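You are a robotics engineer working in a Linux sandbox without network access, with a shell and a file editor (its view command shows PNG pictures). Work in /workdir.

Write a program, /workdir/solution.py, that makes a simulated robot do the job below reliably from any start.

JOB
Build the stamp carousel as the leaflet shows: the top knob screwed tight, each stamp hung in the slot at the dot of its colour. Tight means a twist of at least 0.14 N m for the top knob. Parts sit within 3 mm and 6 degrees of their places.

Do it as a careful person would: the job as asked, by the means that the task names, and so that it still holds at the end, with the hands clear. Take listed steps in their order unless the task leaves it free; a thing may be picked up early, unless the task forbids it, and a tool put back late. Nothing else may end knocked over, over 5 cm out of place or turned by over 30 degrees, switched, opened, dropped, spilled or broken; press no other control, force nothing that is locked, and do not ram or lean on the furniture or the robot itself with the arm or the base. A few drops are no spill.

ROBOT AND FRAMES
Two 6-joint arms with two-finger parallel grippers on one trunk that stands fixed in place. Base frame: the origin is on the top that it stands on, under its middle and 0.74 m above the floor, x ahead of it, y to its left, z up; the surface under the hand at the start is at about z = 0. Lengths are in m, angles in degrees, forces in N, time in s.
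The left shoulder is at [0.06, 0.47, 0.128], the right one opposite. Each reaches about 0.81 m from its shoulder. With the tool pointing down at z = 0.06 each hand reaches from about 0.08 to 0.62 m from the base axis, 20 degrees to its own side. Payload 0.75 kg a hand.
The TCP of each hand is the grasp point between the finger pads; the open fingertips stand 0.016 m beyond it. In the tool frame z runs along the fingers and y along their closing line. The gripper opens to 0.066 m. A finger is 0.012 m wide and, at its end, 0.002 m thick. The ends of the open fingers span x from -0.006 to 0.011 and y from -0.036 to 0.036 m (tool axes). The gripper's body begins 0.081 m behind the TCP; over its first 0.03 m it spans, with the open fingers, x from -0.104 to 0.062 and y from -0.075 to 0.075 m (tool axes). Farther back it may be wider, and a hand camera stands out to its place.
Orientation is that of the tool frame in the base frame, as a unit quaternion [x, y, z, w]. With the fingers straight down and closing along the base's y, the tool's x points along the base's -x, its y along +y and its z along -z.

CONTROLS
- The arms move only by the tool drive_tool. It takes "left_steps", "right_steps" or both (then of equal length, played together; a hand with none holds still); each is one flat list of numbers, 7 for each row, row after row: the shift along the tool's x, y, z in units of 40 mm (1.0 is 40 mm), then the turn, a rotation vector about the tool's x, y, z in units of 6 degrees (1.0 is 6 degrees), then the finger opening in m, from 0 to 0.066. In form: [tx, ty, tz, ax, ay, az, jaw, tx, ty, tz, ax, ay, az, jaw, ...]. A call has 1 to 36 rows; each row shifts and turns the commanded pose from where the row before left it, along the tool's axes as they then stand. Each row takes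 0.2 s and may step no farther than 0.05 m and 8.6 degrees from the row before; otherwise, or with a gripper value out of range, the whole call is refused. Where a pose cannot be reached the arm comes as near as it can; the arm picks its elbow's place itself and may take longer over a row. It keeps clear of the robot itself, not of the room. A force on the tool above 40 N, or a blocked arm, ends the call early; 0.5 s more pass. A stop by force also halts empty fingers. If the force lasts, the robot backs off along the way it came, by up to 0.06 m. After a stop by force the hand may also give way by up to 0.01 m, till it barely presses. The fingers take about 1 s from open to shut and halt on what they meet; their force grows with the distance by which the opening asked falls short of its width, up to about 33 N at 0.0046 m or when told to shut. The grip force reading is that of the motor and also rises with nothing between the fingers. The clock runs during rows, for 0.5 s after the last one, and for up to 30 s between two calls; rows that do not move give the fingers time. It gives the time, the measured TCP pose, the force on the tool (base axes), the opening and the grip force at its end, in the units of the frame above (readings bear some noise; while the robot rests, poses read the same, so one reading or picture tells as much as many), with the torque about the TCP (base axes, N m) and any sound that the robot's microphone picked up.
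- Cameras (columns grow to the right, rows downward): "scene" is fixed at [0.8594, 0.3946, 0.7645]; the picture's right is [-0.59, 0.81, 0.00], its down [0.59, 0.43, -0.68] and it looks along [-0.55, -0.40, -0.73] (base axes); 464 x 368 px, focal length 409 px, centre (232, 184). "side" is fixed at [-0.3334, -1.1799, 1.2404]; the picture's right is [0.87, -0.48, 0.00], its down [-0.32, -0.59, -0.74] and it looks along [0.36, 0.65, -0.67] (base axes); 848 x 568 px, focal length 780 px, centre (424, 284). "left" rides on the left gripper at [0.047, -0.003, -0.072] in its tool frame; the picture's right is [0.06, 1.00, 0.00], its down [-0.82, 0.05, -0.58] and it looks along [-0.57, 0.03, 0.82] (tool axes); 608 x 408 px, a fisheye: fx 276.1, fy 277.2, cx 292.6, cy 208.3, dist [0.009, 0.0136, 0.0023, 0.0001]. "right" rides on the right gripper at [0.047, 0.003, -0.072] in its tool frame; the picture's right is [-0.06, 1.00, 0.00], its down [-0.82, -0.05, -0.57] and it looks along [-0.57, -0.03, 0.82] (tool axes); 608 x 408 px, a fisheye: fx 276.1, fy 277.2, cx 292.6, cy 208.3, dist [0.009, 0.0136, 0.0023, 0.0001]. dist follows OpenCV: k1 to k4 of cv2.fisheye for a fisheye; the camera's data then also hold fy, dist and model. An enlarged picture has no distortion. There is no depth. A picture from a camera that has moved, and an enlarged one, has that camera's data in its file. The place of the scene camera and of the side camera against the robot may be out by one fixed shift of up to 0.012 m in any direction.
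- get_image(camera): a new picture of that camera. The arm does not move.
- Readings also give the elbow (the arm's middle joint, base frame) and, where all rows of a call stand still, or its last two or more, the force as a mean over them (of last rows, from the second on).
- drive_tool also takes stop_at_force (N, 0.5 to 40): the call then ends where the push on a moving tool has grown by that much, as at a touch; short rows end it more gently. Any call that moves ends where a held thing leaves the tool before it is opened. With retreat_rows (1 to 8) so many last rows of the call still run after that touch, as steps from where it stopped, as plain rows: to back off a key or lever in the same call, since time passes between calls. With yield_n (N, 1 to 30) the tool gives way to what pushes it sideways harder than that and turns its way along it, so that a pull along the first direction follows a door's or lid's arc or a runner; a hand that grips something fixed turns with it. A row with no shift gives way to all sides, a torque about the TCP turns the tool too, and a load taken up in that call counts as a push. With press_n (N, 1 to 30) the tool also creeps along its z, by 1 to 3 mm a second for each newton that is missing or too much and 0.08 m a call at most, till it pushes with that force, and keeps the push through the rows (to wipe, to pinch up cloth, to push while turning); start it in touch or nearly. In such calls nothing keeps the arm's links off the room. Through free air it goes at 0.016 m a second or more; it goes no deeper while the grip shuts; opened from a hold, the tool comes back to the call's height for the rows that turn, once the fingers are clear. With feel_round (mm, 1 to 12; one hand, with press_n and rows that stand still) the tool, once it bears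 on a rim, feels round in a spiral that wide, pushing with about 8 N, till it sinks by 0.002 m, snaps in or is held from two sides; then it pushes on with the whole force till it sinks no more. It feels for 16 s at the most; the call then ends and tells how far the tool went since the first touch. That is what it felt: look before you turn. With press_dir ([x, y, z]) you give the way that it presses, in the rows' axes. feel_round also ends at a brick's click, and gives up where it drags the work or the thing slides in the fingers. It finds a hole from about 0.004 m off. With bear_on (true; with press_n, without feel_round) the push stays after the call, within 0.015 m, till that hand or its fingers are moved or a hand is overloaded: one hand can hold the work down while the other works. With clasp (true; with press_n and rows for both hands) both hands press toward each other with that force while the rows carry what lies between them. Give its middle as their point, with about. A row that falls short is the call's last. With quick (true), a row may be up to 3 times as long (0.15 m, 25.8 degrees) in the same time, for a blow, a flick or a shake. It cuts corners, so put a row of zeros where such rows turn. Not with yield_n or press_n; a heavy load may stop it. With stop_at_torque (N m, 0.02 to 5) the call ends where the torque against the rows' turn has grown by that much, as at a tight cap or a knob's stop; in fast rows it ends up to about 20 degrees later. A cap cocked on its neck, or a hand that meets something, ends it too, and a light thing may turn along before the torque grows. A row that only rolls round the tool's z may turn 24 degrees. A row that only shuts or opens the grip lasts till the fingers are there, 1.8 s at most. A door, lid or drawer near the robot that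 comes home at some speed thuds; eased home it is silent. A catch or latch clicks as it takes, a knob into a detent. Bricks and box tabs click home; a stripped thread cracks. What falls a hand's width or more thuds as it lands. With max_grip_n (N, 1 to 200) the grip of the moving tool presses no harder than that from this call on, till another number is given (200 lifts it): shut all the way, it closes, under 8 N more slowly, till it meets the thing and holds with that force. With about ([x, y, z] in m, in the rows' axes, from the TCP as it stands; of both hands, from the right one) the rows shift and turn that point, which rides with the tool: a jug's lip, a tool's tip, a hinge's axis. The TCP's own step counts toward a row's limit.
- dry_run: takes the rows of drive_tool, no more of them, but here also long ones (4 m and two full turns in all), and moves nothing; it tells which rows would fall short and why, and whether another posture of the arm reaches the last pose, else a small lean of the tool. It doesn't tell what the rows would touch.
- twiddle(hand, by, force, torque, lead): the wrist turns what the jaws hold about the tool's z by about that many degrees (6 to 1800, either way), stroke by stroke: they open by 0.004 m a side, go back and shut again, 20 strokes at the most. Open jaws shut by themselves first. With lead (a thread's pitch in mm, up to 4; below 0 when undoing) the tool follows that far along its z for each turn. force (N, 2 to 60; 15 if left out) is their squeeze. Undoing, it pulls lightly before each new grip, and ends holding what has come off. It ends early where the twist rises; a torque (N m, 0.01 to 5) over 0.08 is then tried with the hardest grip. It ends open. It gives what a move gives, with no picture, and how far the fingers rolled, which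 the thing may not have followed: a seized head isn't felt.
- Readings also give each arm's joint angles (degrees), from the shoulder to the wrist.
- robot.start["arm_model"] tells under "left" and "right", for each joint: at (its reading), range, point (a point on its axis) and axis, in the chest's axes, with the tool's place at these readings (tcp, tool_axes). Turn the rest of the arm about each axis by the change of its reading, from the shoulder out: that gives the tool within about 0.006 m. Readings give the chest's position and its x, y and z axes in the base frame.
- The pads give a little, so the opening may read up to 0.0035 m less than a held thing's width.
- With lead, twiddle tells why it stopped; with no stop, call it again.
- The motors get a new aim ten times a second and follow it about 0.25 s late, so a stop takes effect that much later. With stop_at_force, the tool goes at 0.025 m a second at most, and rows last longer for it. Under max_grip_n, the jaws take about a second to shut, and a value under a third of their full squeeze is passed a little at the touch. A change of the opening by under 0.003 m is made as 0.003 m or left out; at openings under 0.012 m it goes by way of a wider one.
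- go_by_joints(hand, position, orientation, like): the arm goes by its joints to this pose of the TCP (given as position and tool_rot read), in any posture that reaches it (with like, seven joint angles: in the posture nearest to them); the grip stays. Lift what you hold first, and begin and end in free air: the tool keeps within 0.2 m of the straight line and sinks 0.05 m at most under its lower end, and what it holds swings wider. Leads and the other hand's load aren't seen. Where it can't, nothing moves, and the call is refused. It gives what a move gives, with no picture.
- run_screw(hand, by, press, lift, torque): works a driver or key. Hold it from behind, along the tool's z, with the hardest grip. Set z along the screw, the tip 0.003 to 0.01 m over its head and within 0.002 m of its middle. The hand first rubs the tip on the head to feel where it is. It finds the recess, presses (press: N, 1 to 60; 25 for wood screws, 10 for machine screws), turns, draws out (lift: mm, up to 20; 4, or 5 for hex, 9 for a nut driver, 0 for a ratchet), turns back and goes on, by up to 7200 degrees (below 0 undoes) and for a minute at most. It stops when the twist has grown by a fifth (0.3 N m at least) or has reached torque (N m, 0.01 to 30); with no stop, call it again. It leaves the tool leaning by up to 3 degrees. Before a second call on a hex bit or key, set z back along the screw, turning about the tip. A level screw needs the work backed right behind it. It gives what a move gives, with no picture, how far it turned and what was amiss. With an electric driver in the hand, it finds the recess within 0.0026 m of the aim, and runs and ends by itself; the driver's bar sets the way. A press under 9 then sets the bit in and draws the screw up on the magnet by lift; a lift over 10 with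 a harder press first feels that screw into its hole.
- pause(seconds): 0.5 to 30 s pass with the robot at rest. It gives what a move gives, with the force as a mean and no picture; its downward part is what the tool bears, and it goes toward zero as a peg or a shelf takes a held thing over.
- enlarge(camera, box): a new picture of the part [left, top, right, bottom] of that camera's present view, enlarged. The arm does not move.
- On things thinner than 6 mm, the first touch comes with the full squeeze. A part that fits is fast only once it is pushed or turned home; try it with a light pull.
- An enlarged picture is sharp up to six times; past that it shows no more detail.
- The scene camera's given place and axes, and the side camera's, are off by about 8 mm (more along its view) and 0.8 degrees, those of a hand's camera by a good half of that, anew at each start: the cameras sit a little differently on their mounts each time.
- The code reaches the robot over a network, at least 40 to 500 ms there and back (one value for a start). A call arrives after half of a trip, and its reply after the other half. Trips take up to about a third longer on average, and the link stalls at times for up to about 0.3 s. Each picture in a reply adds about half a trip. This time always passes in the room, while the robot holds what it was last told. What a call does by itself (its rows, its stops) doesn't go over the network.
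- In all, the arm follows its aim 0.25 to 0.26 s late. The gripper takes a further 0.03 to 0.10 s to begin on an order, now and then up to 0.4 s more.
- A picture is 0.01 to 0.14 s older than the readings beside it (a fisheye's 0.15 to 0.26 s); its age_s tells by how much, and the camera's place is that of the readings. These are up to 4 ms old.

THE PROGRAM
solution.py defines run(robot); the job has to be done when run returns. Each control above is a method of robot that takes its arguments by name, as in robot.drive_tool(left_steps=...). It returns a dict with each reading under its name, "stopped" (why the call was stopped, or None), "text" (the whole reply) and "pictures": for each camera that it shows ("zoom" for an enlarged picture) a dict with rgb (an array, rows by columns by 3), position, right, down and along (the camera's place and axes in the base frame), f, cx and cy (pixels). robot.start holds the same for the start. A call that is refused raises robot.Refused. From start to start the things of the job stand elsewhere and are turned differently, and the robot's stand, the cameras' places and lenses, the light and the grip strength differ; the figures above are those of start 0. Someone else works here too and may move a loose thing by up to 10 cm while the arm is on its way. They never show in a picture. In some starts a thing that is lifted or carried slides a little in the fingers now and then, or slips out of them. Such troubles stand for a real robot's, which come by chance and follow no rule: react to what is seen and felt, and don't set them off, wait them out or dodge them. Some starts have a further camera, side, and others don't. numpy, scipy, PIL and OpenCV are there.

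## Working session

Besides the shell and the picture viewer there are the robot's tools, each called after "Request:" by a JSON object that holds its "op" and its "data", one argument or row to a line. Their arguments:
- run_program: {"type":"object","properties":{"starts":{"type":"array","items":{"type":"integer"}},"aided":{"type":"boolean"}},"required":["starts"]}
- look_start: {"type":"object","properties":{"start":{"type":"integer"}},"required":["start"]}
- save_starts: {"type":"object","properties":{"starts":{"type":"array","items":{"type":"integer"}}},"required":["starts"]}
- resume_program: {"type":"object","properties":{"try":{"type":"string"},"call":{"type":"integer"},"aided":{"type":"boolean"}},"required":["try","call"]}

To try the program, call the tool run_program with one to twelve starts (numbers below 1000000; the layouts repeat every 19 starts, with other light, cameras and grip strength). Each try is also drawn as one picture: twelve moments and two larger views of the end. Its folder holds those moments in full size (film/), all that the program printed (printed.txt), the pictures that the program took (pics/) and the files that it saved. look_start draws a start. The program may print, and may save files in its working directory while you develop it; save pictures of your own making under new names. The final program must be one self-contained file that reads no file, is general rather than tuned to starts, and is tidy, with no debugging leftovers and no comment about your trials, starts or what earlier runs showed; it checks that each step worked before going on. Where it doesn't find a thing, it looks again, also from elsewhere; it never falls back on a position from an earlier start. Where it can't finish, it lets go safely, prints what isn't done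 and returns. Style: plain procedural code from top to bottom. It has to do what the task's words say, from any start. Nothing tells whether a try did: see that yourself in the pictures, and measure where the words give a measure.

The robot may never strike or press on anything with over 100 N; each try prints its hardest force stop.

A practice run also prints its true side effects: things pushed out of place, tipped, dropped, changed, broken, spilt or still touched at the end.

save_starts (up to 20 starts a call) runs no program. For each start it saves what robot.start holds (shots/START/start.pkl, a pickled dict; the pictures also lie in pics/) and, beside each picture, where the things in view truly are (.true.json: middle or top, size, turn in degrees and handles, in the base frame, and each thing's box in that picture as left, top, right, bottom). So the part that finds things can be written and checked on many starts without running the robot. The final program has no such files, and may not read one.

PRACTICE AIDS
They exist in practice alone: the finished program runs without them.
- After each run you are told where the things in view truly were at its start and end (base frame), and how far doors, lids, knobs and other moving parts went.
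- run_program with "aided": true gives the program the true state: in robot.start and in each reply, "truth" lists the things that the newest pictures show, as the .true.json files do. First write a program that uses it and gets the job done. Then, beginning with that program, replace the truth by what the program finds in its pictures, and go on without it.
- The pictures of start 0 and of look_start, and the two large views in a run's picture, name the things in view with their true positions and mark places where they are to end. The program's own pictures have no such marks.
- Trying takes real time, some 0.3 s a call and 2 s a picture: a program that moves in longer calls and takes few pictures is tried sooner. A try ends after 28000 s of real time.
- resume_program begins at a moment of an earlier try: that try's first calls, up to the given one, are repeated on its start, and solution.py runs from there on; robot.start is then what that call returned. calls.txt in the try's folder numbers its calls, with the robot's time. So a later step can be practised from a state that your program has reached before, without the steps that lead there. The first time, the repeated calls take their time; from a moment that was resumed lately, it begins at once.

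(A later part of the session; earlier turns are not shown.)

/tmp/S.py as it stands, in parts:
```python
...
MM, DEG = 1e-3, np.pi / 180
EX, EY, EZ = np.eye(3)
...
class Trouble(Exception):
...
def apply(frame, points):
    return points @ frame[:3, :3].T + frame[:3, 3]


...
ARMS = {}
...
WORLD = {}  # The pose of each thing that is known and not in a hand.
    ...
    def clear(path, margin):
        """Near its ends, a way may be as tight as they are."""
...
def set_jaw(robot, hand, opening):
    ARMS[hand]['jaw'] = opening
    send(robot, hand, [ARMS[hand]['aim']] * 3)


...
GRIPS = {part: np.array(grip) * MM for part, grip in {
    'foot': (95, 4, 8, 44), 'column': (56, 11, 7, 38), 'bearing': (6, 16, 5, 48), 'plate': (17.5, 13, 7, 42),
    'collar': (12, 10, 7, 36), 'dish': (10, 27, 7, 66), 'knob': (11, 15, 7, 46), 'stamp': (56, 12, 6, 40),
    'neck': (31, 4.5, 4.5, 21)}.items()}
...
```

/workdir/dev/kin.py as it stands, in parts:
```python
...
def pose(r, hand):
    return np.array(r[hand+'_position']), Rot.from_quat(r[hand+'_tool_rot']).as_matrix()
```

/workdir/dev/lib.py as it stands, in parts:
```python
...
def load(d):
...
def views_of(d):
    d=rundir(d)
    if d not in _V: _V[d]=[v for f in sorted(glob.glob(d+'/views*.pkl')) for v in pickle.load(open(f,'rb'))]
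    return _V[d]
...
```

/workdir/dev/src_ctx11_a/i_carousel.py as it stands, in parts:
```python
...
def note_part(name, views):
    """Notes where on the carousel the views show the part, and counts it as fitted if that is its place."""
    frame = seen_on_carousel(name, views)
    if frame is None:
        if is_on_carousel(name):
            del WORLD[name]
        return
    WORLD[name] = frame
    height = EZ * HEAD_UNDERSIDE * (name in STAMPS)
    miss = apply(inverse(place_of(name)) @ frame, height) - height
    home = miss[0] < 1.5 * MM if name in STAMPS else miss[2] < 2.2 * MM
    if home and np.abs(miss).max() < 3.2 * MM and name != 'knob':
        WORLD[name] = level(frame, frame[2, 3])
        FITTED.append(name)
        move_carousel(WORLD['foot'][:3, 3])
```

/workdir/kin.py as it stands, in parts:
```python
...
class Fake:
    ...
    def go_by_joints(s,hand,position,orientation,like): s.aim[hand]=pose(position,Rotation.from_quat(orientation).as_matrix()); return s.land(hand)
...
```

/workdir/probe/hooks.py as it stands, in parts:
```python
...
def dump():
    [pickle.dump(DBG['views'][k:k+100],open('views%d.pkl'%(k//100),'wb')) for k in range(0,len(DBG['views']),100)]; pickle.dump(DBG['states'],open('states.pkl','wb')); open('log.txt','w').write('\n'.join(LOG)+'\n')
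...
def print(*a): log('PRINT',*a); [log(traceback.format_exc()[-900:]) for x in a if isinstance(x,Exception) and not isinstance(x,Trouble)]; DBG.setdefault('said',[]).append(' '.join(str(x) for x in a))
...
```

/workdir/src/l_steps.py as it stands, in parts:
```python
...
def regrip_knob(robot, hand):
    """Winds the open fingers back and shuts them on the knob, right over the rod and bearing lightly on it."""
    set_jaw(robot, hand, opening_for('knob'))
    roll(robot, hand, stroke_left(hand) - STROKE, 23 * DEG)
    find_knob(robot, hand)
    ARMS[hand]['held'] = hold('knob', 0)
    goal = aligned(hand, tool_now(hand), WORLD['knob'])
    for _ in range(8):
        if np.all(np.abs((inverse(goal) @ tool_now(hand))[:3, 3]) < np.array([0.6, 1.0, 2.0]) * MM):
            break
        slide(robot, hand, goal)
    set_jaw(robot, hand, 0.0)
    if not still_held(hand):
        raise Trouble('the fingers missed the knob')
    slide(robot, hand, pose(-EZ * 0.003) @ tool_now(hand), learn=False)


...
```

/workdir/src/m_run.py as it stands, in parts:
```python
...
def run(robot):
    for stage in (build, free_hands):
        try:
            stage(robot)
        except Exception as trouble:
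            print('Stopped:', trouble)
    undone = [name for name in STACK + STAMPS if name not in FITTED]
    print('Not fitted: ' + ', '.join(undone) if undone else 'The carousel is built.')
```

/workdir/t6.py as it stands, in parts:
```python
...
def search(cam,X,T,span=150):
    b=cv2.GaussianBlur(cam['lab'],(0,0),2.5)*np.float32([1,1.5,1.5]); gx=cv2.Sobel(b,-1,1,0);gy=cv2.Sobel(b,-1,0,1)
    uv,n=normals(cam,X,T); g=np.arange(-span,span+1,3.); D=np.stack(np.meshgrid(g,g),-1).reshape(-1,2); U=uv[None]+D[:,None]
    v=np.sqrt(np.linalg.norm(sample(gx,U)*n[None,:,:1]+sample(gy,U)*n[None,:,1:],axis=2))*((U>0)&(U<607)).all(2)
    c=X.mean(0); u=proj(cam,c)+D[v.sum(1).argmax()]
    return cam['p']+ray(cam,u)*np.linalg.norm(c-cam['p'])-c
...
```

```bash
cd /workdir && cat > t105.py <<'E'
"""opening read with each part in the fingers, less its width"""
from dev.lib import *
import dev.lib as LB,collections
A=collections.defaultdict(list)
for d in sorted(glob.glob('runs/*/views0.pkl')):
    d=d.split('/')[1]; per=collections.defaultdict(list)
    for r in views_of(d):
        a=r['arm']
        if a.get('load') and a.get('part'): per[a['part']].append((a['width']-2*GRIPS[a['part']][1])/MM)
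    for k,v in per.items(): A[k].append((min(v),max(v),d))
    LB._V.clear()
for k,v in A.items(): print(k,len(v),'low',np.sort([x[0] for x in v])[:8].round(1),'median',np.median([x[0] for x in v]).round(1),'high',np.sort([x[1] for x in v])[-6:].round(1))
E
python t105.py; grep -h "missed\|not in the fingers" runs/*/printed.txt | tr '|' '\n' | grep "missed\|not in the fingers" | sed 's/^ *//;s/ *$//' | sort | uniq -c; grep -l "missed the dish\|dish is not in the fingers" runs/*/printed.txt; grep -n still_held src/*.py
```

```text
column 74 low [-3.1 -3.1 -3.1 -3.1 -3.  -3.  -3.  -3. ] median -2.8 high [-2.  -2.  -2.  -2.  -2.  -1.9]
bearing 73 low [-4.  -3.9 -3.9 -3.9 -3.9 -3.9 -3.9 -3.9] median -3.6 high [-2.6 -2.6 -2.6 -2.5 -2.5 -2.5]
plate 72 low [-2.8 -2.8 -2.8 -2.8 -2.8 -2.8 -2.8 -2.8] median -2.3 high [-1.7 -1.7 -1.7 -1.6 -1.6 -1.6]
collar 67 low [-3.  -3.  -3.  -2.9 -2.9 -2.8 -2.8 -2.8] median -2.5 high [-2.1 -2.1 -2.  -2.  -2.  -1.8]
dish 67 low [-6.  -6.  -5.9 -5.9 -5.9 -5.9 -5.8 -5.8] median -5.3 high [-3.3 -3.3 -3.3 -3.3 -3.2 -3.2]
knob 67 low [-3.6 -3.6 -3.5 -3.5 -3.5 -3.5 -3.4 -3.4] median -3.1 high [-1.9 -1.8 -1.7 -1.7 -1.7 -1.5]
stamp 67 low [-2.9 -2.6 -2.6 -2.5 -2.4 -2.4 -2.3 -2.3] median -2.1 high [-1.6 -1.6 -1.6 -1.5 -1.5 -1.3]
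neck 14 low [-1.6 -1.5 -1.4 -1.4 -1.4 -1.3 -1.3 -1.2] median -1.3 high [-1.2 -1.2 -1.2 -1.2 -1.1 -1. ]
      1 Trying again: the fingers missed the blue stamp
      1 Trying again: the fingers missed the column
      1 Trying again: the fingers missed the dish
      1 Trying again: the fingers missed the knob
runs/057_start258/printed.txt
src/k_handle.py:52:def still_held(hand):
src/k_handle.py:70:    if not still_held(hand):
src/k_handle.py:116:    if not still_held(hand):
src/l_steps.py:192:    if not still_held(hand):
src/m_run.py:34:        if arm['load'] and not still_held(hand):
```

```bash
cd /workdir && for d in runs/039* runs/04* runs/05*; do p=$(cat $d/printed.txt 2>/dev/null | tr '\n' '|' | sed 's/Trying again: //g;s/The carousel is built.//;s/|*$//' | cut -c1-230); [ -n "$p" ] && echo "$(basename $d): $p"; done; echo; for d in runs/056*; do grep -m1 "jaw 0" $d/log.txt; done; grep -h -o " w[0-5]\.[0-9] g[0-9]*" runs/*/log.txt | awk '{print $1}' | sort | uniq -c
```

```text
039_start228: stopped in row 6 (left hand): the held thing left the tool; the commanded pose is now the measured one|there is no way to take the column|there is no way to take the column|there is no way to take the column|there is no way to tak
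039_start229: there is no free way for the right hand|there is no free way for the right hand
039_start230: there is no free way for the right hand
039_start234: the carousel has moved|the carousel has moved|the carousel has moved|the carousel has moved
039_start235: the bearing is not where it was
041_start229: there is no free way for the right hand | there is no free way for the right hand | 
041_start234: stopped in row 7 (left hand): the held thing left the tool; the commanded pose is now the measured one | the bearing is not where it was | the bearing cannot be found | the bearing cannot be found | the bearing is not where it was
042_start190: dropped dish | dropped white | dropped blue | stopped in row 6 (right hand): the held thing left the tool; the commanded pose is now the measured one | 
042_start194: stopped in row 6 (left hand): the held thing left the tool; the commanded pose is now the measured one | dropped column | dropped green | stopped in row 6 (right hand): the held thing left the tool; the commanded pose is now the m
042_start199: dropped dish | dropped white | dropped green | 
042_start200: dropped dish | dropped white | dropped red | no grip reached the red stamp | no grip reached the red stamp | no grip reached the red stamp | no grip reached the red stamp | no grip reached the red stamp | no grip reached the red s
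042_start202: dropped collar | dropped blue | dropped yellow | 
042_start204: dropped column | dropped white | dropped orange | no grip reached the orange stamp | no grip reached the orange stamp | no grip reached the orange stamp | no grip reached the orange stamp | no grip reached the orange stamp | no gr
042_start205: dropped column | dropped white | stopped in row 6 (right hand): the held thing left the tool; the commanded pose is now the measured one | the blue stamp cannot be hung in this grip | dropped orange | 
042_start207: dropped knob | dropped white | dropped orange | 
044_start191: dropped column | stopped in row 23 (left hand): the held thing left the tool; the commanded pose is now the measured one | stopped in row 4 (left hand): the held thing left the tool; the commanded pose is now the measured one | st
044_start195: dropped collar | dropped white | dropped orange | 
044_start211: dropped dish | dropped white | dropped blue | 
044_start215: dropped column | dropped white | dropped yellow | 
044_start216: the collar is not where it was | dropped dish | dropped purple | there is no free way for the right hand | there is no free way for the right hand | there is no free way for the right hand | there is no free way for the right hand
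044_start220: the collar is not where it was | dropped collar | dropped brown | dropped purple | 
044_start222: dropped bearing | dropped white | dropped yellow | 
044_start225: dropped collar | dropped white | dropped red | 
044_start79: dropped bearing | stopped in row 6 (left hand): the held thing left the tool; the commanded pose is now the measured one | dropped purple | dropped orange | 
044_start84: the foot has moved | dropped knob | dropped purple | dropped green | 
045_start238: stopped in row 10 (left hand): the held thing left the tool; the commanded pose is now the measured one
045_start239: the column does not go over the rod|there is no free way for the left hand
045_start240: the collar is not where it was|stopped in row 3 (right hand): the held thing left the tool; the commanded pose is now the measured one|the fingers missed the knob|it found no way there; nothing moved|it found no way there; nothing
045_start241: the knob is not where it was
045_start243: the bearing does not go over the rod|the collar is not where it was
045_start245: stopped in row 6 (left hand): the held thing left the tool; the commanded pose is now the measured one|stopped in row 6 (left hand): the held thing left the tool; the commanded pose is now the measured one
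045_start246: the dish is not where it was
045_start247: Stopped: stopped in row 21 (left hand): the arm was blocked; the commanded pose is now the measured one|Not fitted: column, bearing, plate, collar, dish, knob, brown, white, purple, blue, green, yellow, orange, red
047_start247: [0.3524, 0.0244, 0.2008] [56.7, 52.9, 0.0, 9.6, 0.2, 119.9, 56.4]|== drive_tool {'left_steps': 4}|stopped in row 4 (left hand): the arm was blocked; the commanded pose is now the measured one 2.0 [0.3409, 0.0406, 0.2456] [0.003, 1
048_start240: clock: 474.6|left_position: [0.2629, 0.4359, 0.311]|left_tool_rot: [0.137, 0.99, 0.015, 0.002]|left_wrist_force: [-0.1, 0.3, -1.6]|left_torque: [-0.04, -0.16, 0.01]|left_gripper_width: 0.0357|left_finger_force: 0.0|left_joint angl
049_start240: 2894
049_start241: 1905
050_start0: [0.3479, 0.0541, 0.2151] [55.3, 34.3, 0.0, 41.7, 0.1, 105.1, 55.0]|[0.3307, -0.3106, 0.2819] [30.5, -7.4, 0.0, 88.1, 0.0, 100.0, 30.3]|go_by_joints left None 1.3 [0.2917, 0.1333, 0.2973] [55.4, 13.2, 0.0, 59.3, 0.1, 108.7, 55.1]|g
050_start247: [0.3524, 0.0244, 0.2008] [56.7, 52.9, 0.0, 9.6, 0.2, 119.9, 56.4]|[0.2883, -0.2045, 0.2973] [49.3, 0.3, 0.0, 76.3, 0.0, 104.3, 49.1]|go_by_joints left None 1.6 [0.3411, 0.0405, 0.2451] [56.7, 51.7, 0.0, 1.9, 0.2, 126.7, 56.4]|go_b
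051_start247: {'at': [56.69, 52.88, 0.0, 9.61, 0.16, 119.86, 56.41], 'range': [[-175.0, 175.0], [-104.0, 70.0], [0.0, 0.0], [2.0, 178.0], [-175.0, 175.0], [-105.0, 126.0], [-175.0, 175.0]], 'point': [[0.06, 0.47, -0.048], [0.06, 0.47, 0.0], [0.
052_start247: drive  [0.3524, 0.0214, 0.3288] [56.8, 40.8, 0.0, 7.6, 0.2, 111.1, 56.8] []|drive  [0.3528, 0.021, 0.328] [56.8, 39.1, 0.0, 11.3, 0.2, 109.2, 56.8] []|drive  [0.3524, 0.0213, 0.3291] [56.8, 38.7, 0.0, 11.7, 0.2, 109.0, 56.8] []|dr
053_start247: drive  [0.3582, 0.011, 0.4354] [57.0, 32.7, 0.0, 7.6, -0.1, 94.9, 56.7] []|drive  [0.3349, 0.0471, 0.2102] [56.9, 44.7, 0.0, 24.0, 0.1, 119.5, 56.9] []|drive  [0.3029, 0.0955, 0.2309] [57.0, 25.2, 0.0, 54.3, 0.2, 109.2, 56.9] []|g
055_start216: 814
056_start247: the knob is not where it was | 
056_start249: the blue stamp cannot be hung in this grip | 
057_start258: the fingers missed the dish
058_start258: {'stopped': None, 'clock': 483.9, 'right_position': [0.4034, -0.3874, 0.0265], 'right_tool_rot': [-0.136, 0.991, 0.006, -0.011], 'right_wrist_force': [1.7, 0.0, 4.2], 'right_mean force': [1.39, 0.1, 3.64], 'right_torque': [-0.18, 

45   jaw 0 [-0 -0 4] w19.7 g33
49   jaw 0 [-4 -7 -0] w7.5 g31
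46   jaw 0 [-4 7 1] w7.6 g28
46   jaw 0 [-2 2 2] w7.7 g24
48   jaw 0 [5 7 0] w7.8 g30
46   jaw 0 [-0 1 2] w7.5 g33
46   jaw 0 [-0 -1 4] w7.8 g25
45   jaw 0 [0 1 4] w7.8 g27
46   jaw 0 [-1 -1 4] w19.1 g33
48   jaw 0 [-0 1 3] w19.8 g33
     89 w0.0
      2 w3.1
```

```bash
cd /workdir && grep -n -B10 -A8 "not where it was" runs/056_start247/log.txt | cut -c1-200
```

```text
175-229 ===== knob t=434 cpu=102 wall=1023
176-229  carry knob ('right', 'knob') lean 0 from [313 -440 19] [0.00 0.00 1.00] rest None
177-230 go_by_joints t=436 [] [-2 -6 -5] w66.0 g0
178-232   refine knob q 0.00 [0.8 -0.3 0.2] [0.0 -0.0 -0.0]
179-232   refine knob q 0.04 [-0.1 -0.5 4.0] [-0.0 0.0 0.0]
180-232   refine knob q 0.02 [-0.2 1.2 4.0] [0.0 -0.0 0.0]
181-232   refine knob q 0.01 [0.2 -1.3 6.1] [0.0 -0.1 -3.3]
182-232   refine knob q 0.32 [0.4 -2.0 -1.3] [-12.1 -1.3 -6.5]
183-232   refine knob q 0.04 [0.1 -1.8 4.0] [-0.0 -0.0 0.0]
184-232   refine knob q 0.02 [-0.5 1.1 4.0] [-0.0 -0.0 0.0]
185:232 PRINT Trying again: the knob is not where it was
186-247   carousel [-0.1 0.1 0.1] tilt[0.1 -0.2] yaw 0.0 sup 0.84
187-247   noted knob False None sup -0.22
188-247   review True missing []
189-247  carry knob ('right', 'knob') lean 0 from [394 -444 19] [-0.00 0.00 1.00] rest None
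190-248 go_by_joints t=489 [] [0 -1 3] w66.0 g0
191-250   refine knob q 0.88 [0.8 -0.3 0.0] [0.0 0.0 -0.0]
192-251   slide r [395 -444 52] short [0.5 -0.3 1.3][0.1 -0.1 0.0] [3 -0 4] w45.9 g0
193-252   refine knob q 0.88 [0.1 -0.1 0.0] [-0.0 -0.0 0.0]
```

```bash
cd /workdir && cat > t106.py <<'E'
"""margins of the thresholds, from the logs"""
import glob,re,collections,numpy as np
np.set_printoptions(precision=2,suppress=True,linewidth=200)
ST='brown white purple blue green yellow orange red'.split()
A=collections.defaultdict(list)
for f in sorted(glob.glob('runs/*/log.txt')):
    n=int(f[5:8])
    if n<37 or n in (42,43,44): continue
    per=collections.defaultdict(list); seen=set()
    for l in open(f):
        w=l.split()
        if len(w)<3: continue
        if w[1]=='refine' and w[0] not in seen: seen.add(w[0]); per['refine '+w[2]].append(float(w[4]))
        elif w[1]=='load': per['load '+w[2]].append(float(w[-1]))
        elif w[1]=='rod': per['rod'].append(float(w[-1]))
        elif w[1]=='carousel' and w[2]!='None': per['carousel'].append(float(w[-1]))
        elif w[1]=='noted' and w[4]!='None':
            per['noted '+w[2]].append(float(w[-1])); m=np.array(re.search(r'\[(.*?)\]',l)[1].split(),float)
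            if w[2] not in ST: per['-missz '+w[2]].append(-m[2]); per['-missxy '+w[2]].append(-np.abs(m[:2]).max())
            else: per['-missyz stamp'].append(-np.abs(m[1:]).max())
        elif w[1]=='knob': per['knob'].append(float(l.split('sup ')[1][:4])); kz=float(w[4][:-1])
        elif w[1]=='roll' and w[2]=='5': per['tw'].append(float(w[6])); per['-knobz'].append(155-kz)
    if 'tw' in per: per['tw']=[max(per['tw'])]
    for k,v in per.items(): A[k].append(min(v))
for k in sorted(A): print(k.ljust(16),len(A[k]),np.sort(A[k])[:7],'median %.2f'%np.median(A[k]))
E
python t106.py; grep -n "def recognised" -A8 src/*.py; grep -n "def quality" -A14 src/*.py
```

```text
-knobz           30 [-1.2 -0.8 -0.6 -0.6 -0.5 -0.5 -0.5] median -0.05
-missxy bearing  33 [-0.8 -0.8 -0.7 -0.6 -0.6 -0.6 -0.6] median -0.40
-missxy collar   30 [-1.1 -1.1 -1.  -0.8 -0.8 -0.7 -0.7] median -0.45
-missxy column   34 [-1.1 -1.  -1.  -0.9 -0.8 -0.7 -0.6] median -0.40
-missxy dish     30 [-1.5 -1.3 -1.2 -1.2 -1.1 -1.1 -1. ] median -0.50
-missxy plate    30 [-1.5 -1.3 -0.9 -0.8 -0.8 -0.7 -0.7] median -0.40
-missyz stamp    30 [-1.7 -1.7 -1.6 -1.6 -1.6 -1.6 -1.6] median -1.50
-missz bearing   33 [-1.3 -1.3 -1.1 -1.1 -1.  -1.  -0.8] median -0.60
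-missz collar    30 [-2.3 -2.  -1.8 -1.8 -1.8 -1.6 -1.6] median -1.10
-missz column    34 [-1.7 -1.7 -1.5 -1.2 -1.1 -1.1 -0.9] median -0.50
-missz dish      30 [-1.  -1.  -1.  -0.8 -0.8 -0.8 -0.8] median -0.40
-missz plate     30 [-1.5 -1.4 -1.4 -1.2 -1.1 -1.1 -0.9] median -0.60
carousel         34 [0.   0.   0.   0.   0.53 0.53 0.55] median 0.59
knob             30 [0.55 0.55 0.55 0.55 0.56 0.56 0.57] median 0.61
load bearing     34 [0.64 0.68 0.69 0.69 0.69 0.7  0.7 ] median 0.71
load blue        30 [0.67 0.68 0.7  0.7  0.71 0.71 0.72] median 0.80
load brown       30 [0.67 0.71 0.71 0.72 0.73 0.75 0.75] median 0.81
load collar      30 [0.56 0.57 0.58 0.58 0.59 0.6  0.6 ] median 0.62
load column      34 [0.57 0.58 0.58 0.6  0.61 0.62 0.62] median 0.65
load dish        30 [0.64 0.65 0.65 0.65 0.65 0.65 0.66] median 0.68
load green       30 [0.64 0.67 0.72 0.72 0.73 0.75 0.77] median 0.82
load knob        30 [0.47 0.51 0.53 0.53 0.54 0.54 0.54] median 0.60
load orange      30 [0.63 0.66 0.7  0.71 0.73 0.74 0.74] median 0.78
load plate       33 [0.66 0.67 0.67 0.67 0.68 0.68 0.68] median 0.70
load purple      30 [0.75 0.75 0.76 0.76 0.77 0.78 0.78] median 0.83
load red         30 [0.74 0.76 0.77 0.8  0.81 0.81 0.81] median 0.87
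load white       30 [0.66 0.67 0.69 0.7  0.73 0.73 0.74] median 0.78
load yellow      30 [0.65 0.67 0.7  0.7  0.72 0.73 0.73] median 0.84
noted bearing    33 [0.75 0.75 0.75 0.76 0.76 0.77 0.77] median 0.78
noted blue       30 [0.89 0.9  0.9  0.91 0.91 0.91 0.91] median 0.93
noted brown      30 [0.79 0.81 0.82 0.83 0.83 0.84 0.84] median 0.87
noted collar     30 [0.58 0.71 0.72 0.73 0.73 0.75 0.76] median 0.78
noted column     34 [0.68 0.69 0.69 0.69 0.69 0.7  0.7 ] median 0.74
noted dish       30 [0.74 0.75 0.75 0.75 0.75 0.76 0.76] median 0.78
noted green      29 [0.84 0.86 0.87 0.87 0.88 0.88 0.89] median 0.91
noted orange     30 [0.86 0.88 0.88 0.88 0.89 0.89 0.89] median 0.91
noted plate      30 [0.57 0.67 0.68 0.68 0.69 0.7  0.7 ] median 0.73
noted purple     30 [0.88 0.89 0.89 0.89 0.89 0.9  0.9 ] median 0.91
noted red        30 [0.87 0.88 0.89 0.89 0.9  0.9  0.9 ] median 0.91
noted white      30 [0.72 0.74 0.74 0.75 0.75 0.75 0.76] median 0.78
noted yellow     30 [0.9  0.9  0.91 0.91 0.91 0.92 0.92] median 0.94
refine bearing   34 [0.07 0.32 0.34 0.34 0.36 0.37 0.77] median 0.94
refine blue      30 [0.53 0.61 0.68 0.78 0.79 0.79 0.8 ] median 0.86
refine brown     30 [0.66 0.66 0.69 0.75 0.75 0.77 0.77] median 0.81
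refine collar    30 [0.17 0.54 0.64 0.73 0.74 0.79 0.84] median 0.89
refine column    34 [-0.07 -0.06 -0.    0.14  0.15  0.16  0.16] median 1.02
refine dish      30 [0.77 0.77 0.79 0.79 0.8  0.8  0.8 ] median 0.83
refine foot      28 [0.69 0.7  0.73 0.73 0.75 0.76 0.76] median 0.79
refine green     30 [0.62 0.71 0.72 0.74 0.74 0.76 0.79] median 0.86
refine knob      30 [0.   0.41 0.51 0.53 0.53 0.74 0.77] median 0.84
refine orange    30 [0.49 0.57 0.66 0.67 0.68 0.68 0.69] median 0.85
refine plate     33 [0.64 0.71 0.74 0.75 0.77 0.78 0.78] median 0.80
refine purple    30 [0.44 0.64 0.85 0.85 0.86 0.86 0.87] median 0.91
refine red       30 [0.62 0.69 0.81 0.82 0.85 0.87 0.88] median 0.91
refine white     30 [0.41 0.59 0.78 0.82 0.83 0.84 0.84] median 0.89
refine yellow    30 [0.2  0.41 0.49 0.61 0.75 0.79 0.82] median 0.90
rod              34 [0.32 0.42 0.52 0.54 0.54 0.56 0.56] median 0.69
tw               30 [0.29 0.29 0.29 0.29 0.29 0.29 0.29] median 0.31
src/d_vision.py:223:def recognised(name, frame, views, shape=None):
src/d_vision.py-224-    """Whether the views show the thing in this pose. With very clear edges, shade or gloss may falsify its paint."""
src/d_vision.py-225-    return quality(name, frame, views, shape) > 0.32 or quality(None, frame, views, shape or name) > 0.68
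src/d_vision.py-226-
src/d_vision.py-227-
src/d_vision.py-228-def evidence(name, frame, views):
src/d_vision.py-229-    """How much edge this pose explains. Unlike quality, it favours the pose that accounts for more detail."""
src/d_vision.py-230-    total = 0.0
src/d_vision.py-231-    for view in views:
src/d_vision.py:209:def quality(name, frame, views, shape=None):
src/d_vision.py-210-    """How well the views show this thing, or this part of its shape, in this pose, by edges and paint (0 to 1)."""
src/d_vision.py-211-    total = weights = 0.0
src/d_vision.py-212-    for view in views:
src/d_vision.py-213-        support, share = edge_support(view, shape or name, frame)
src/d_vision.py-214-        if name in PAINTS and share > 0:
src/d_vision.py-215-            pixels = project(view, apply(frame, patch(name)))
src/d_vision.py-216-            seen = sample(view['clear'], pixels) > 0.9
src/d_vision.py-217-            match = np.percentile(paint_match(name, tints(view, pixels[seen])), 60) if seen.any() else 0.5
src/d_vision.py-218-            support *= 0.2 + 0.8 * match
src/d_vision.py-219-        total, weights = total + support * share, weights + share
src/d_vision.py-220-    return total / max(weights, 0.4)
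src/d_vision.py-221-
src/d_vision.py-222-
src/d_vision.py-223-def recognised(name, frame, views, shape=None):
```

```bash
cd /workdir && grep -n "noted collar False \[" runs/*/log.txt | cut -c1-150; f=$(grep -l "noted collar False \[.* 2.3\]" runs/*/log.txt | tail -1); grep -B6 -A10 "noted collar False \[" $f | cut -c1-170; echo; grep -H " rod .*sup 0\.[34]" runs/03[7-9]*/log.txt runs/04*/log.txt runs/05*/log.txt | cut -c1-150; grep -h " rod " runs/056*/log.txt | awk '{print $NF}' | sort | head -8 | tr '\n' ' '
```

```text
runs/038_start225/log.txt:162:234   noted collar False [0.2 0.7 2.3] sup 0.74
228 TEXT stopped in row 3 (left hand): it sank and bears again, or is held from two sides; the commanded pose is now the measured
229 go_by_joints t=487 [] [1 -5 -2] w17.4 g24
230   load collar [-0.1 -0.0 0.2][0.1 -0.0 0.1] True sup 0.58
231   jaw 36 [1 -5 2] w36.4 g0
232   slide l [199 -25 195] short [0.3 -1.1 1.3][-0.4 -0.0 -0.1] [-2 11 -5] w36.4 g0
233   carousel [-0.2 -0.6 1.2] tilt[0.1 -0.1] yaw 0.1 sup 0.87
234   noted collar False [0.2 0.7 2.3] sup 0.74
234 PRINT The collar is not in its place yet.
250   carousel [0.2 0.4 0.2] tilt[-0.1 -0.0] yaw 0.0 sup 0.71
250   noted collar True [-0.0 1.0 0.2] sup 0.58
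250   review True missing ['green']
250 ===== dish t=538 cpu=121 wall=1037
250  carry dish ('right', 'dish') lean 0 from [338 -342 18] [0.00 0.00 1.00] rest None
252   refine dish q 0.88 [-0.5 0.2 0.8] [0.0 -0.0 0.0]
253   slide r [341 -341 52] short [-1.8 -1.1 -0.0][-0.0 0.2 -0.0] [2 1 3] w66.0 g0
254   refine dish q 0.87 [-0.2 -0.2 0.1] [0.0 -0.0 0.0]
255   slide r [340 -341 36] short [-0.3 -0.7 0.3][0.1 -0.2 -0.1] [0 -1 3] w66.0 g0

runs/037_start195/log.txt:122   rod [239.9 -32.0 167.0] moved [0.1 1.2 0.3] sup 0.32
runs/038_start211/log.txt:168   rod [229.8 -36.7 167.0] moved [0.2 0.5 0.3] sup 0.42
runs/044_start195/log.txt:130   rod [228.5 -36.1 166.7] moved [0.1 0.7 -0.0] sup 0.38
0.60 0.68 0.71 0.72 0.72 0.72 0.73 0.73 
```

```bash
cd /workdir && for d in runs/00[1-7]*; do echo $d $(ls $d/pics 2>/dev/null | grep png | tr '\n' ' ' | cut -c1-300) $(ls $d | grep -v "pics\|film\|calls\|printed\|solution" | tr '\n' ' ' | cut -c1-200); done; cat mont.py; cat src/c_shapes.py | sed -n 1,75p
```

```text
runs/002_start2 003_zoom.png 004_zoom.png 005_zoom.png
runs/003_start2
runs/004_start2
runs/005_start3 log.pkl
runs/006_start15 fits.pkl log.pkl
runs/006_start3 fits.pkl log.pkl
runs/006_start5 fits.pkl log.pkl
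runs/007_start10 log.pkl
runs/007_start3 log.pkl
import sys
from PIL import Image
def mont(files,out,cols=2,w=None):
    ims=[Image.open(f).convert('RGB') if isinstance(f,str) else Image.fromarray(f) for f in files]
    if w: ims=[i.resize((w,int(i.height*w/i.width)),Image.LANCZOS) for i in ims]
    cw=max(i.width for i in ims); ch=max(i.height for i in ims)
    W=Image.new('RGB',(cw*min(cols,len(ims)),ch*((len(ims)+cols-1)//cols)))
    for k,i in enumerate(ims): W.paste(i,((k%cols)*cw,(k//cols)*ch))
    W.save(out)
if __name__=='__main__':
    mont(sys.argv[4:],sys.argv[1],int(sys.argv[2]),int(sys.argv[3]))
# ---------------------------------------------------------------- the things and their shapes

STACK = ('column', 'bearing', 'plate', 'collar', 'dish', 'knob')
STAMPS = ('brown', 'white', 'purple', 'blue', 'green', 'yellow', 'orange', 'red')
EITHER_WAY_UP = ('column', 'bearing', 'collar')
BOARDS = {'parts board': (0.1, 0.125), 'stamp board': (0.09, 0.15)}
BOARD_TOP, ROD_TIP, THREAD_END, PLATE_THICKNESS, DOT_CIRCLE = 0.008, 0.1667, 0.1525, 0.006, 0.04
LEAFLET_DEPTH, LEAFLET_LEAN, LEAFLET_WIDTH, LEAFLET_HEIGHT = 0.193, 0.142, 0.42, 0.265

# Half sections (radius, height) in mm, counter-clockwise. A thing's z runs up its axis from its underside.
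SECTIONS = {name: np.array(points) * MM for name, points in {
    'foot': [(0, 2.5), (60, 2.5), (60, 10.5), (58.5, 12), (14, 18), (3.9, 18), (3.9, 165.7), (3, 166.7), (0, 166.7)],
    'tip': [(0, 153), (3.9, 153), (3.9, 165.7), (3, 166.7), (0, 166.7)],
    'column': [(4.5, 0), (11, 0), (11, 60), (4.5, 60)],
    'bearing': [(4.5, 0), (16, 0), (16, 10), (4.5, 10)],
    'plate': [(4.5, 6), (13, 6), (13, 24), (4.5, 24)],
    'collar': [(4.5, 0), (10, 0), (10, 20), (4.5, 20)],
    'dish': [(4.5, 0), (27, 0), (27, 16), (24, 16), (24, 3), (8, 3), (8, 20), (4.5, 20)],
    'knob': [(0, 14), (4.3, 14), (4.3, 0), (9, 0), (9, 6.2), (15.1, 6.2), (15.1, 16.1), (13, 20.2),
             (7, 21.5), (0, 22)],
    'stamp': [(0, 0), (13.5, 0), (13.5, 3), (15, 3), (15, 14), (14.4, 15.4), (13, 16), (4.5, 16), (4.5, 44), (10, 44),
              (12, 46), (12, 60.4), (11.5, 62.2), (10.2, 63.5), (8.4, 64), (0, 64)]}.items()}
SECTIONS['head'] = np.vstack([(0, 0.044), SECTIONS['stamp'][9:]])
PLATE_TOOTH = np.array([(56, 0), (56, 5.7), (75, 5.7), (79.4, 9.7), (73.9, 30.6)]) * MM
FINGER_CORNERS = np.array([(8.67, 1.66, 16), (8.8, 0, 16), (-1.13, -0.18, 16), (-12.57, 3.02, -15),
                           (14.57, 15.96, -15)]) * MM

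# Colours as multiples of the table's, with how far their brightness varies, and a circle (mm) inside the paint.
PAINTS = {'brown': ((0.63, 0.43, 0.33), 0.2), 'white': ((1.25, 1.22, 1.23), 0.17), 'purple': ((0.62, 0.42, 0.79), 0.2),
          'blue': ((0.37, 0.51, 0.93), 0.2), 'green': ((0.36, 0.68, 0.45), 0.2), 'yellow': ((1.22, 1.02, 0.31), 0.17),
          'orange': ((1.17, 0.63, 0.28), 0.17), 'red': ((0.89, 0.33, 0.28), 0.2), 'foot': ((0.42, 0.47, 0.45), 0.25),
          'column': ((0.9, 0.88, 0.88), 0.6), 'bearing': ((0.92, 0.7, 0.24), 0.4), 'plate': ((0.42, 0.43, 0.46), 0.25),
          'collar': ((0.42, 0.73, 0.8), 0.3), 'dish': ((0.38, 0.39, 0.42), 0.3), 'knob': ((0.36, 0.37, 0.39), 0.3)}
PATCHES = {'stamp': (9.5, 53), 'foot': (40, 14), 'column': (7.7, 50), 'bearing': (11, 7), 'plate': (25, 6),
           'collar': (7.3, 13), 'dish': (17, 5), 'knob': (11, 13)}


def kind(name):
    return 'stamp' if name in STAMPS else name


def title(name):
    return name + ' stamp' * (name in STAMPS)


def ring(radius, height, count, middle=(0.0, 0.0)):
    """Points and tangents of a level circle."""
    angle = np.arange(count) * 2 * np.pi / count
    out = np.column_stack([np.cos(angle), np.sin(angle), 0 * angle])
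    return out * radius + [*middle, height], np.cross(EZ, out)


def line(start, end, spacing):
    """Points and tangents of a straight edge."""
    start, end = np.asarray(start, float), np.asarray(end, float)
    count = int(np.linalg.norm(end - start) / spacing) + 1
    points = start + np.outer((np.arange(count) + 0.5) / count, end - start)
    return points, np.tile(unit(end - start), (count, 1))


def joined(edges):
    return tuple(np.concatenate(part) for part in zip(*edges))


def within(section, points):
    radius, height = np.hypot(points[..., 0], points[..., 1]), points[..., 2]
    inside = np.zeros(radius.shape, bool)
    for (r0, z0), (r1, z1) in zip(section, np.roll(section, -1, 0)):
        if z0 != z1:
            inside ^= ((z0 > height) != (z1 > height)) & (radius < r0 + (height - z0) * (r1 - r0) / (z1 - z0))
    return inside


def unhidden(section, edges, eye):
    points, tangents = edges
```

```bash
cd /workdir && python mont.py /tmp/a.png 3 608 runs/002_start2/pics/00[345]_zoom.png; cat runs/002_start2/solution.py | head -40; cat runs/002_start2/pics/003_zoom.json; ls probe
```

```text
import numpy as np
from scipy.spatial.transform import Rotation as Rot
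def run(robot):
    s = robot.start
    print(s.get('truth'))
    r = robot.go_by_joints(hand='left', position=[0.25,0.45,0.3], orientation=[0,1,0,0])
    print(r['text'])
    r = robot.get_image(camera='side')
    print(r['text'])
    r = robot.enlarge(camera='side', box=[180,60,460,340])
    print(r['text'], {k:(v.shape if k=='rgb' else v) for k,v in r['pictures']['zoom'].items()})
    r = robot.enlarge(camera='side', box=[440,160,630,310])
    r = robot.enlarge(camera='side', box=[200,320,420,490])
    r = robot.drive_tool(left_steps=[0,0,0.5,0,0,0,0.06])
    print(r['text'], list(r['pictures']), list(r))
hooks.py
p1.py
p10.py
p11.py
p12.py
p2.py
p3.py
p4.py
p5.py
p6.py
p7.py
p8.py
p9.py
survey.pycat: runs/002_start2/pics/003_zoom.json: No such file or directory
```

View /tmp/a.png

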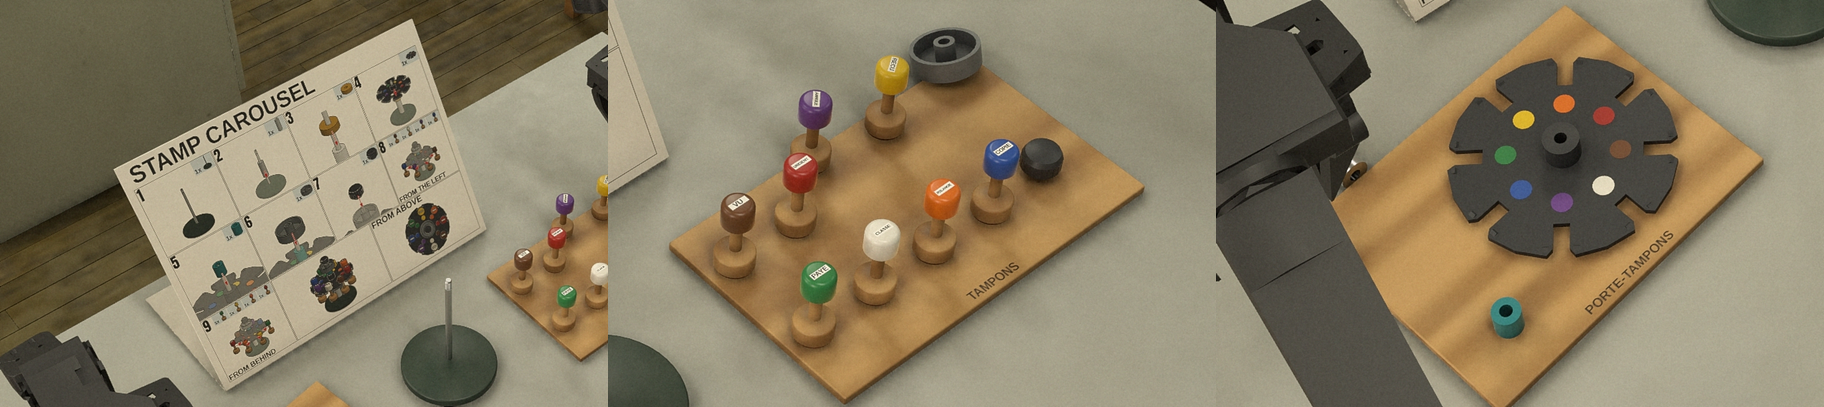

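```bash
cd /workdir && cat > solution.py <<'E'
import numpy as np, pickle
from scipy.spatial.transform import Rotation as Rot
def run(robot):
    R=Rot.from_euler('y',180-22,degrees=True).as_quat().tolist()
    robot.go_by_joints(hand='left', position=[0.27,0.4,0.31], orientation=[0,1,0,0])
    robot.go_by_joints(hand='right', position=[0.37,-0.2,0.28], orientation=R)
    robot.go_by_joints(hand='right', position=[0.37,-0.2,0.13], orientation=R)
    robot.pause(seconds=1)
    p=robot.get_image(camera='right')['pictures']['right']
    d=np.array([0.485,-0.19,0.05])-p['position']; x,y,z=(d@np.array(p[k]) for k in('right','down','along'))
    u,v=p['cx']+p['f']*x/z,p['cy']+p['f']*y/z; out=[]
    for h in (110,70): out.append(robot.enlarge(camera='right',box=[int(u-h),int(v-h),int(u+h),int(v+h)])['pictures']['zoom'])
    pickle.dump(out,open('z.pkl','wb'))
E
```

```text
(no output)
```

Request:
{"op": "run_program", "data": {
  "starts": [8],
  "aided": true
}}

```text
start 8: the program ran to its end; ended at 8 s after 7 calls; force stops 0; side effects: none; picture: runs/059_start8/film.png
truly, at the start (base frame, m): carousel foot middle [0.315, -0.04, 0.083], turned -90.0 degrees; chrome column middle [0.364, 0.311, 0.038], turned -83.0 degrees; brass bearing middle [0.37, 0.361, 0.011], turned 8.0 degrees; slotted plate middle [0.26, 0.218, 0.02], turned -103.0 degrees; teal collar middle [0.219, 0.36, 0.018], turned 150.0 degrees; clip dish middle [0.353, -0.447, 0.018], turned 24.0 degrees; round stamp middle [0.35, -0.25, 0.04], turned -90.0 degrees; round stamp middle [0.27, -0.308, 0.04], turned -90.0 degrees; round stamp middle [0.449, -0.361, 0.013], turned 82.0 degrees; round stamp middle [0.27, -0.192, 0.04], turned -90.0 degrees; round stamp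 middle [0.27, -0.366, 0.04], turned -90.0 degrees; round stamp middle [0.327, -0.348, 0.04], turned -155.0 degrees; round stamp middle [0.27, -0.25, 0.04], turned -90.0 degrees; round stamp middle [0.35, -0.192, 0.04], turned -90.0 degrees; top knob middle [0.288, -0.44, 0.019], turned 79.0 degrees; leaflet middle [0.555, -0.04, 0.133], turned -90.0 degrees
truly, at the end (base frame, m): carousel foot middle [0.315, -0.04, 0.083], turned -90.0 degrees; chrome column middle [0.364, 0.311, 0.038], turned -83.0 degrees; brass bearing middle [0.37, 0.361, 0.011], turned 8.0 degrees; slotted plate middle [0.26, 0.218, 0.02], turned -103.0 degrees; teal collar middle [0.219, 0.36, 0.018], turned 150.0 degrees; clip dish middle [0.353, -0.447, 0.018], turned 24.0 degrees; round stamp middle [0.35, -0.25, 0.04], turned -90.0 degrees; round stamp middle [0.27, -0.308, 0.04], turned -90.0 degrees; round stamp middle [0.449, -0.361, 0.013], turned 82.0 degrees; round stamp middle [0.27, -0.192, 0.04], turned -90.0 degrees; round stamp middle [0.27, -0.366, 0.04], turned -90.0 degrees; round stamp middle [0.327, -0.348, 0.04], turned -155.0 degrees; round stamp middle [0.27, -0.25, 0.04], turned -90.0 degrees; round stamp middle [0.35, -0.192, 0.04], turned -90.0 degrees; top knob middle [0.288, -0.44, 0.019], turned 79.0 degrees; stamp board middle [0.305, -0.32, 0.004], turned -90.0 degrees
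```

```bash
cd /workdir && cp dev/solution_057.py solution.py; python - <<'E'
import pickle,cv2,numpy as np,glob
z=pickle.load(open(glob.glob('runs/059*/z.pkl')[0],'rb'))
cv2.imwrite('/tmp/a.png',np.hstack([p['rgb'][...,::-1] for p in z]))
E
```

```text
(no output)
```

View /tmp/a.png

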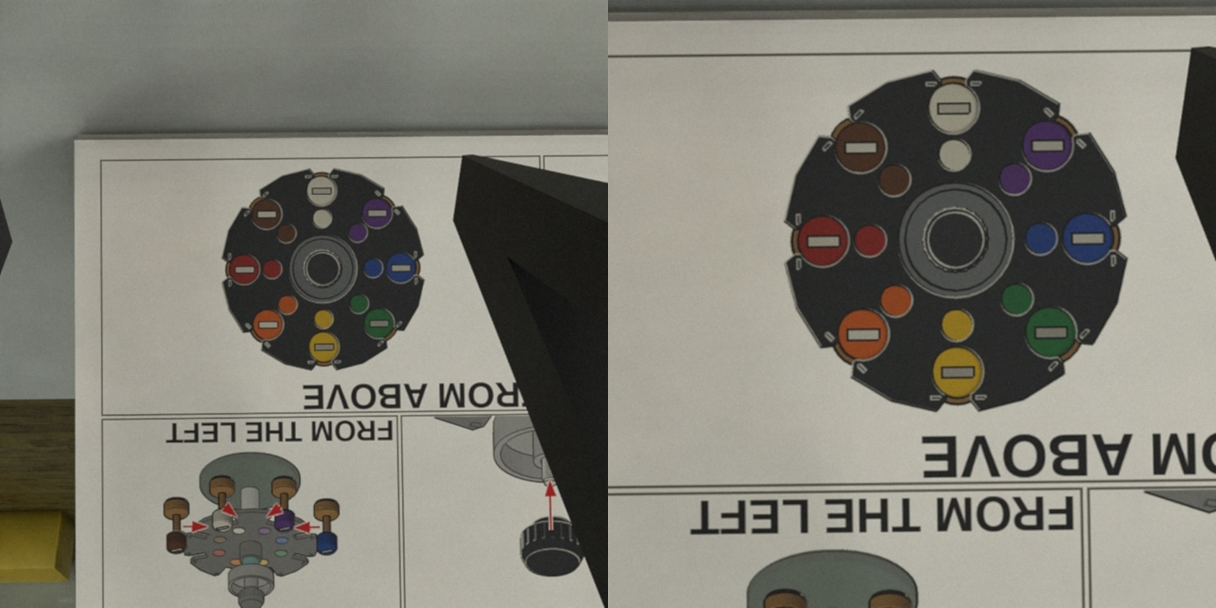

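```bash
cd /workdir && cat > e.py <<'E'
from dev.ed import *
sub('k_handle.py','''def still_held(hand):
    arm = ARMS[hand]
    return abs(arm['width'] + 2 * MM - 2 * GRIPS[arm['part']][1]) < 4 * MM
''','''def shut(robot, hand):
    """Shuts the fingers and tells whether they stand as wide as the part, less the tenth by which the grip gives."""
    set_jaw(robot, hand, 0.0)
    return abs(ARMS[hand]['width'] - 0.9 * 2 * GRIPS[ARMS[hand]['part']][1]) < 4 * MM


def still_held(hand):
    """Whether the fingers stand more than half as wide as the part that they took."""
    return ARMS[hand]['width'] > GRIPS[ARMS[hand]['part']][1]
''')
sub('k_handle.py','''    set_jaw(robot, hand, 0.0)
    arm.update(load=name, source=WORLD.pop(name), held=pose(-EY * apply(held, EZ * GRIPS[part][0])) @ held)
    if not still_held(hand):
''','''    caught = shut(robot, hand)
    arm.update(load=name, source=WORLD.pop(name), held=pose(-EY * apply(held, EZ * GRIPS[part][0])) @ held)
    if not caught:
''')
sub('l_steps.py','''    set_jaw(robot, hand, 0.0)
    if not still_held(hand):
''','''    if not shut(robot, hand):
''')
sub('m_run.py','''        if arm['load'] and not still_held(hand):''','''        if arm['load'] and not (shut(robot, hand) or still_held(hand)):''')
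sub('i_carousel.py','miss[2] < 2.2 * MM','miss[2] < 2.5 * MM')
E
python e.py; grep -n "still_held\|width" kin.py | cut -c1-200; (time python kin.py 11,12 1) 2>&1 | tail -8; python mk.py p12; grep -h -A4 "left the tool" runs/04*/log.txt | cut -c1-140 | head -40
```

```text
12:        return {'stopped':stopped,h+'_position':T[:3,3],h+'_tool_rot':Rotation.from_matrix(T[:3,:3]).as_quat(),h+'_joint angles':np.insert(q/DEG,2,0),h+'_gripper_width':w,h+'_torque':[0,0,.3],h+'_w
64:        ARMS[h]=dict(errors=rng.normal(size=12)*ARM_SPREAD[:12]*.8,bias=np.zeros(6),jaw=OPEN,load=None,keep_off=.013,way_out=None,busy=False,width=OPEN,mount=REAL[h]['mount'],lens=REAL[h]['lens'])
11 1 t=708 calls=307 cpu=29 [23.06 -3.99] yellow:r-125>L51,-34 yellow:r55>U51,-37 !The carousel is built.
12 1 t=575 calls=260 cpu=16 [26.74 -4.31] !The carousel is built.

real	0m45.930s
user	0m45.876s
sys	0m0.036s
98 STOPPED drive_tool stopped in row 7 (left hand): the held thing left the tool; the commanded pose is now the measured one
98 PRINT Trying again: stopped in row 7 (left hand): the held thing left the tool; the commanded pose is now the measured one
99   jaw 48 [1 -1 1] w48.3 g0
100   slide l [401 286 206] short [0.1 0.1 -6.6][0.5 1.1 -0.2] [2 0 -4] w48.3 g0
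115   carousel [-0.1 0.5 -0.3] tilt[0.1 -0.1] yaw -0.0 sup 0.98
115   noted bearing False None sup 0.00
--
586 STOPPED drive_tool stopped in row 6 (right hand): the held thing left the tool; the commanded pose is now the measured one
586 PRINT Trying again: stopped in row 6 (right hand): the held thing left the tool; the commanded pose is now the measured one
587   jaw 40 [-2 2 0] w40.2 g0
588   slide r [502 -407 160] short [-1.2 0.3 -6.3][0.2 0.6 0.0] [-0 0 -6] w40.2 g0
621   carousel [0.5 0.5 -0.3] tilt[-0.0 -0.0] yaw -0.0 sup 0.00
621   noted blue False None sup 0.02
--
61 STOPPED drive_tool stopped in row 6 (left hand): the held thing left the tool; the commanded pose is now the measured one
61 TEXT stopped in row 6 (left hand): the held thing left the tool; the commanded pose is now the measured one
61 PRINT Trying again: stopped in row 6 (left hand): the held thing left the tool; the commanded pose is now the measured one
62   jaw 38 [-2 1 -1] w38.1 g0
63   slide l [398 355 129] short [-1.6 0.0 -4.6][0.4 0.9 -0.3] [1 -1 -6] w38.1 g0
78   carousel [-0.2 0.4 0.6] tilt[0.0 0.0] yaw -0.0 sup 0.81
78   noted column False None sup 0.00
--
539 STOPPED drive_tool stopped in row 6 (right hand): the held thing left the tool; the commanded pose is now the measured one
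539 PRINT Trying again: stopped in row 6 (right hand): the held thing left the tool; the commanded pose is now the measured one
540   jaw 40 [-0 1 2] w40.0 g0
541   slide r [200 -122 220] short [1.0 -0.0 -5.6][-1.1 0.4 -0.3] [0 1 -4] w40.0 g0
574   carousel [-0.7 -0.3 0.5] tilt[1.5 -0.7] yaw -0.5 sup 0.00
574   noted green False None sup 0.11
--
449 STOPPED drive_tool stopped in row 6 (right hand): the held thing left the tool; the commanded pose is now the measured one
449 PRINT Trying again: stopped in row 6 (right hand): the held thing left the tool; the commanded pose is now the measured one
450   jaw 40 [-2 0 -1] w40.0 g0
451   slide r [337 -501 161] short [0.4 -0.3 -3.2][0.1 0.4 0.2] [1 0 -6] w40.0 g0
484   carousel [0.3 0.4 -0.0] tilt[-0.0 -0.3] yaw -0.0 sup 0.00
484   noted white False None sup 0.38
--
94 STOPPED drive_tool stopped in row 23 (left hand): the held thing left the tool; the commanded pose is now the measured one
94 SOUND heard: thud
94 TEXT stopped in row 23 (left hand): the held thing left the tool; the commanded pose is now the measured one
94 PRINT Trying again: stopped in row 23 (left hand): the held thing left the tool; the commanded pose is now the measured one
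```

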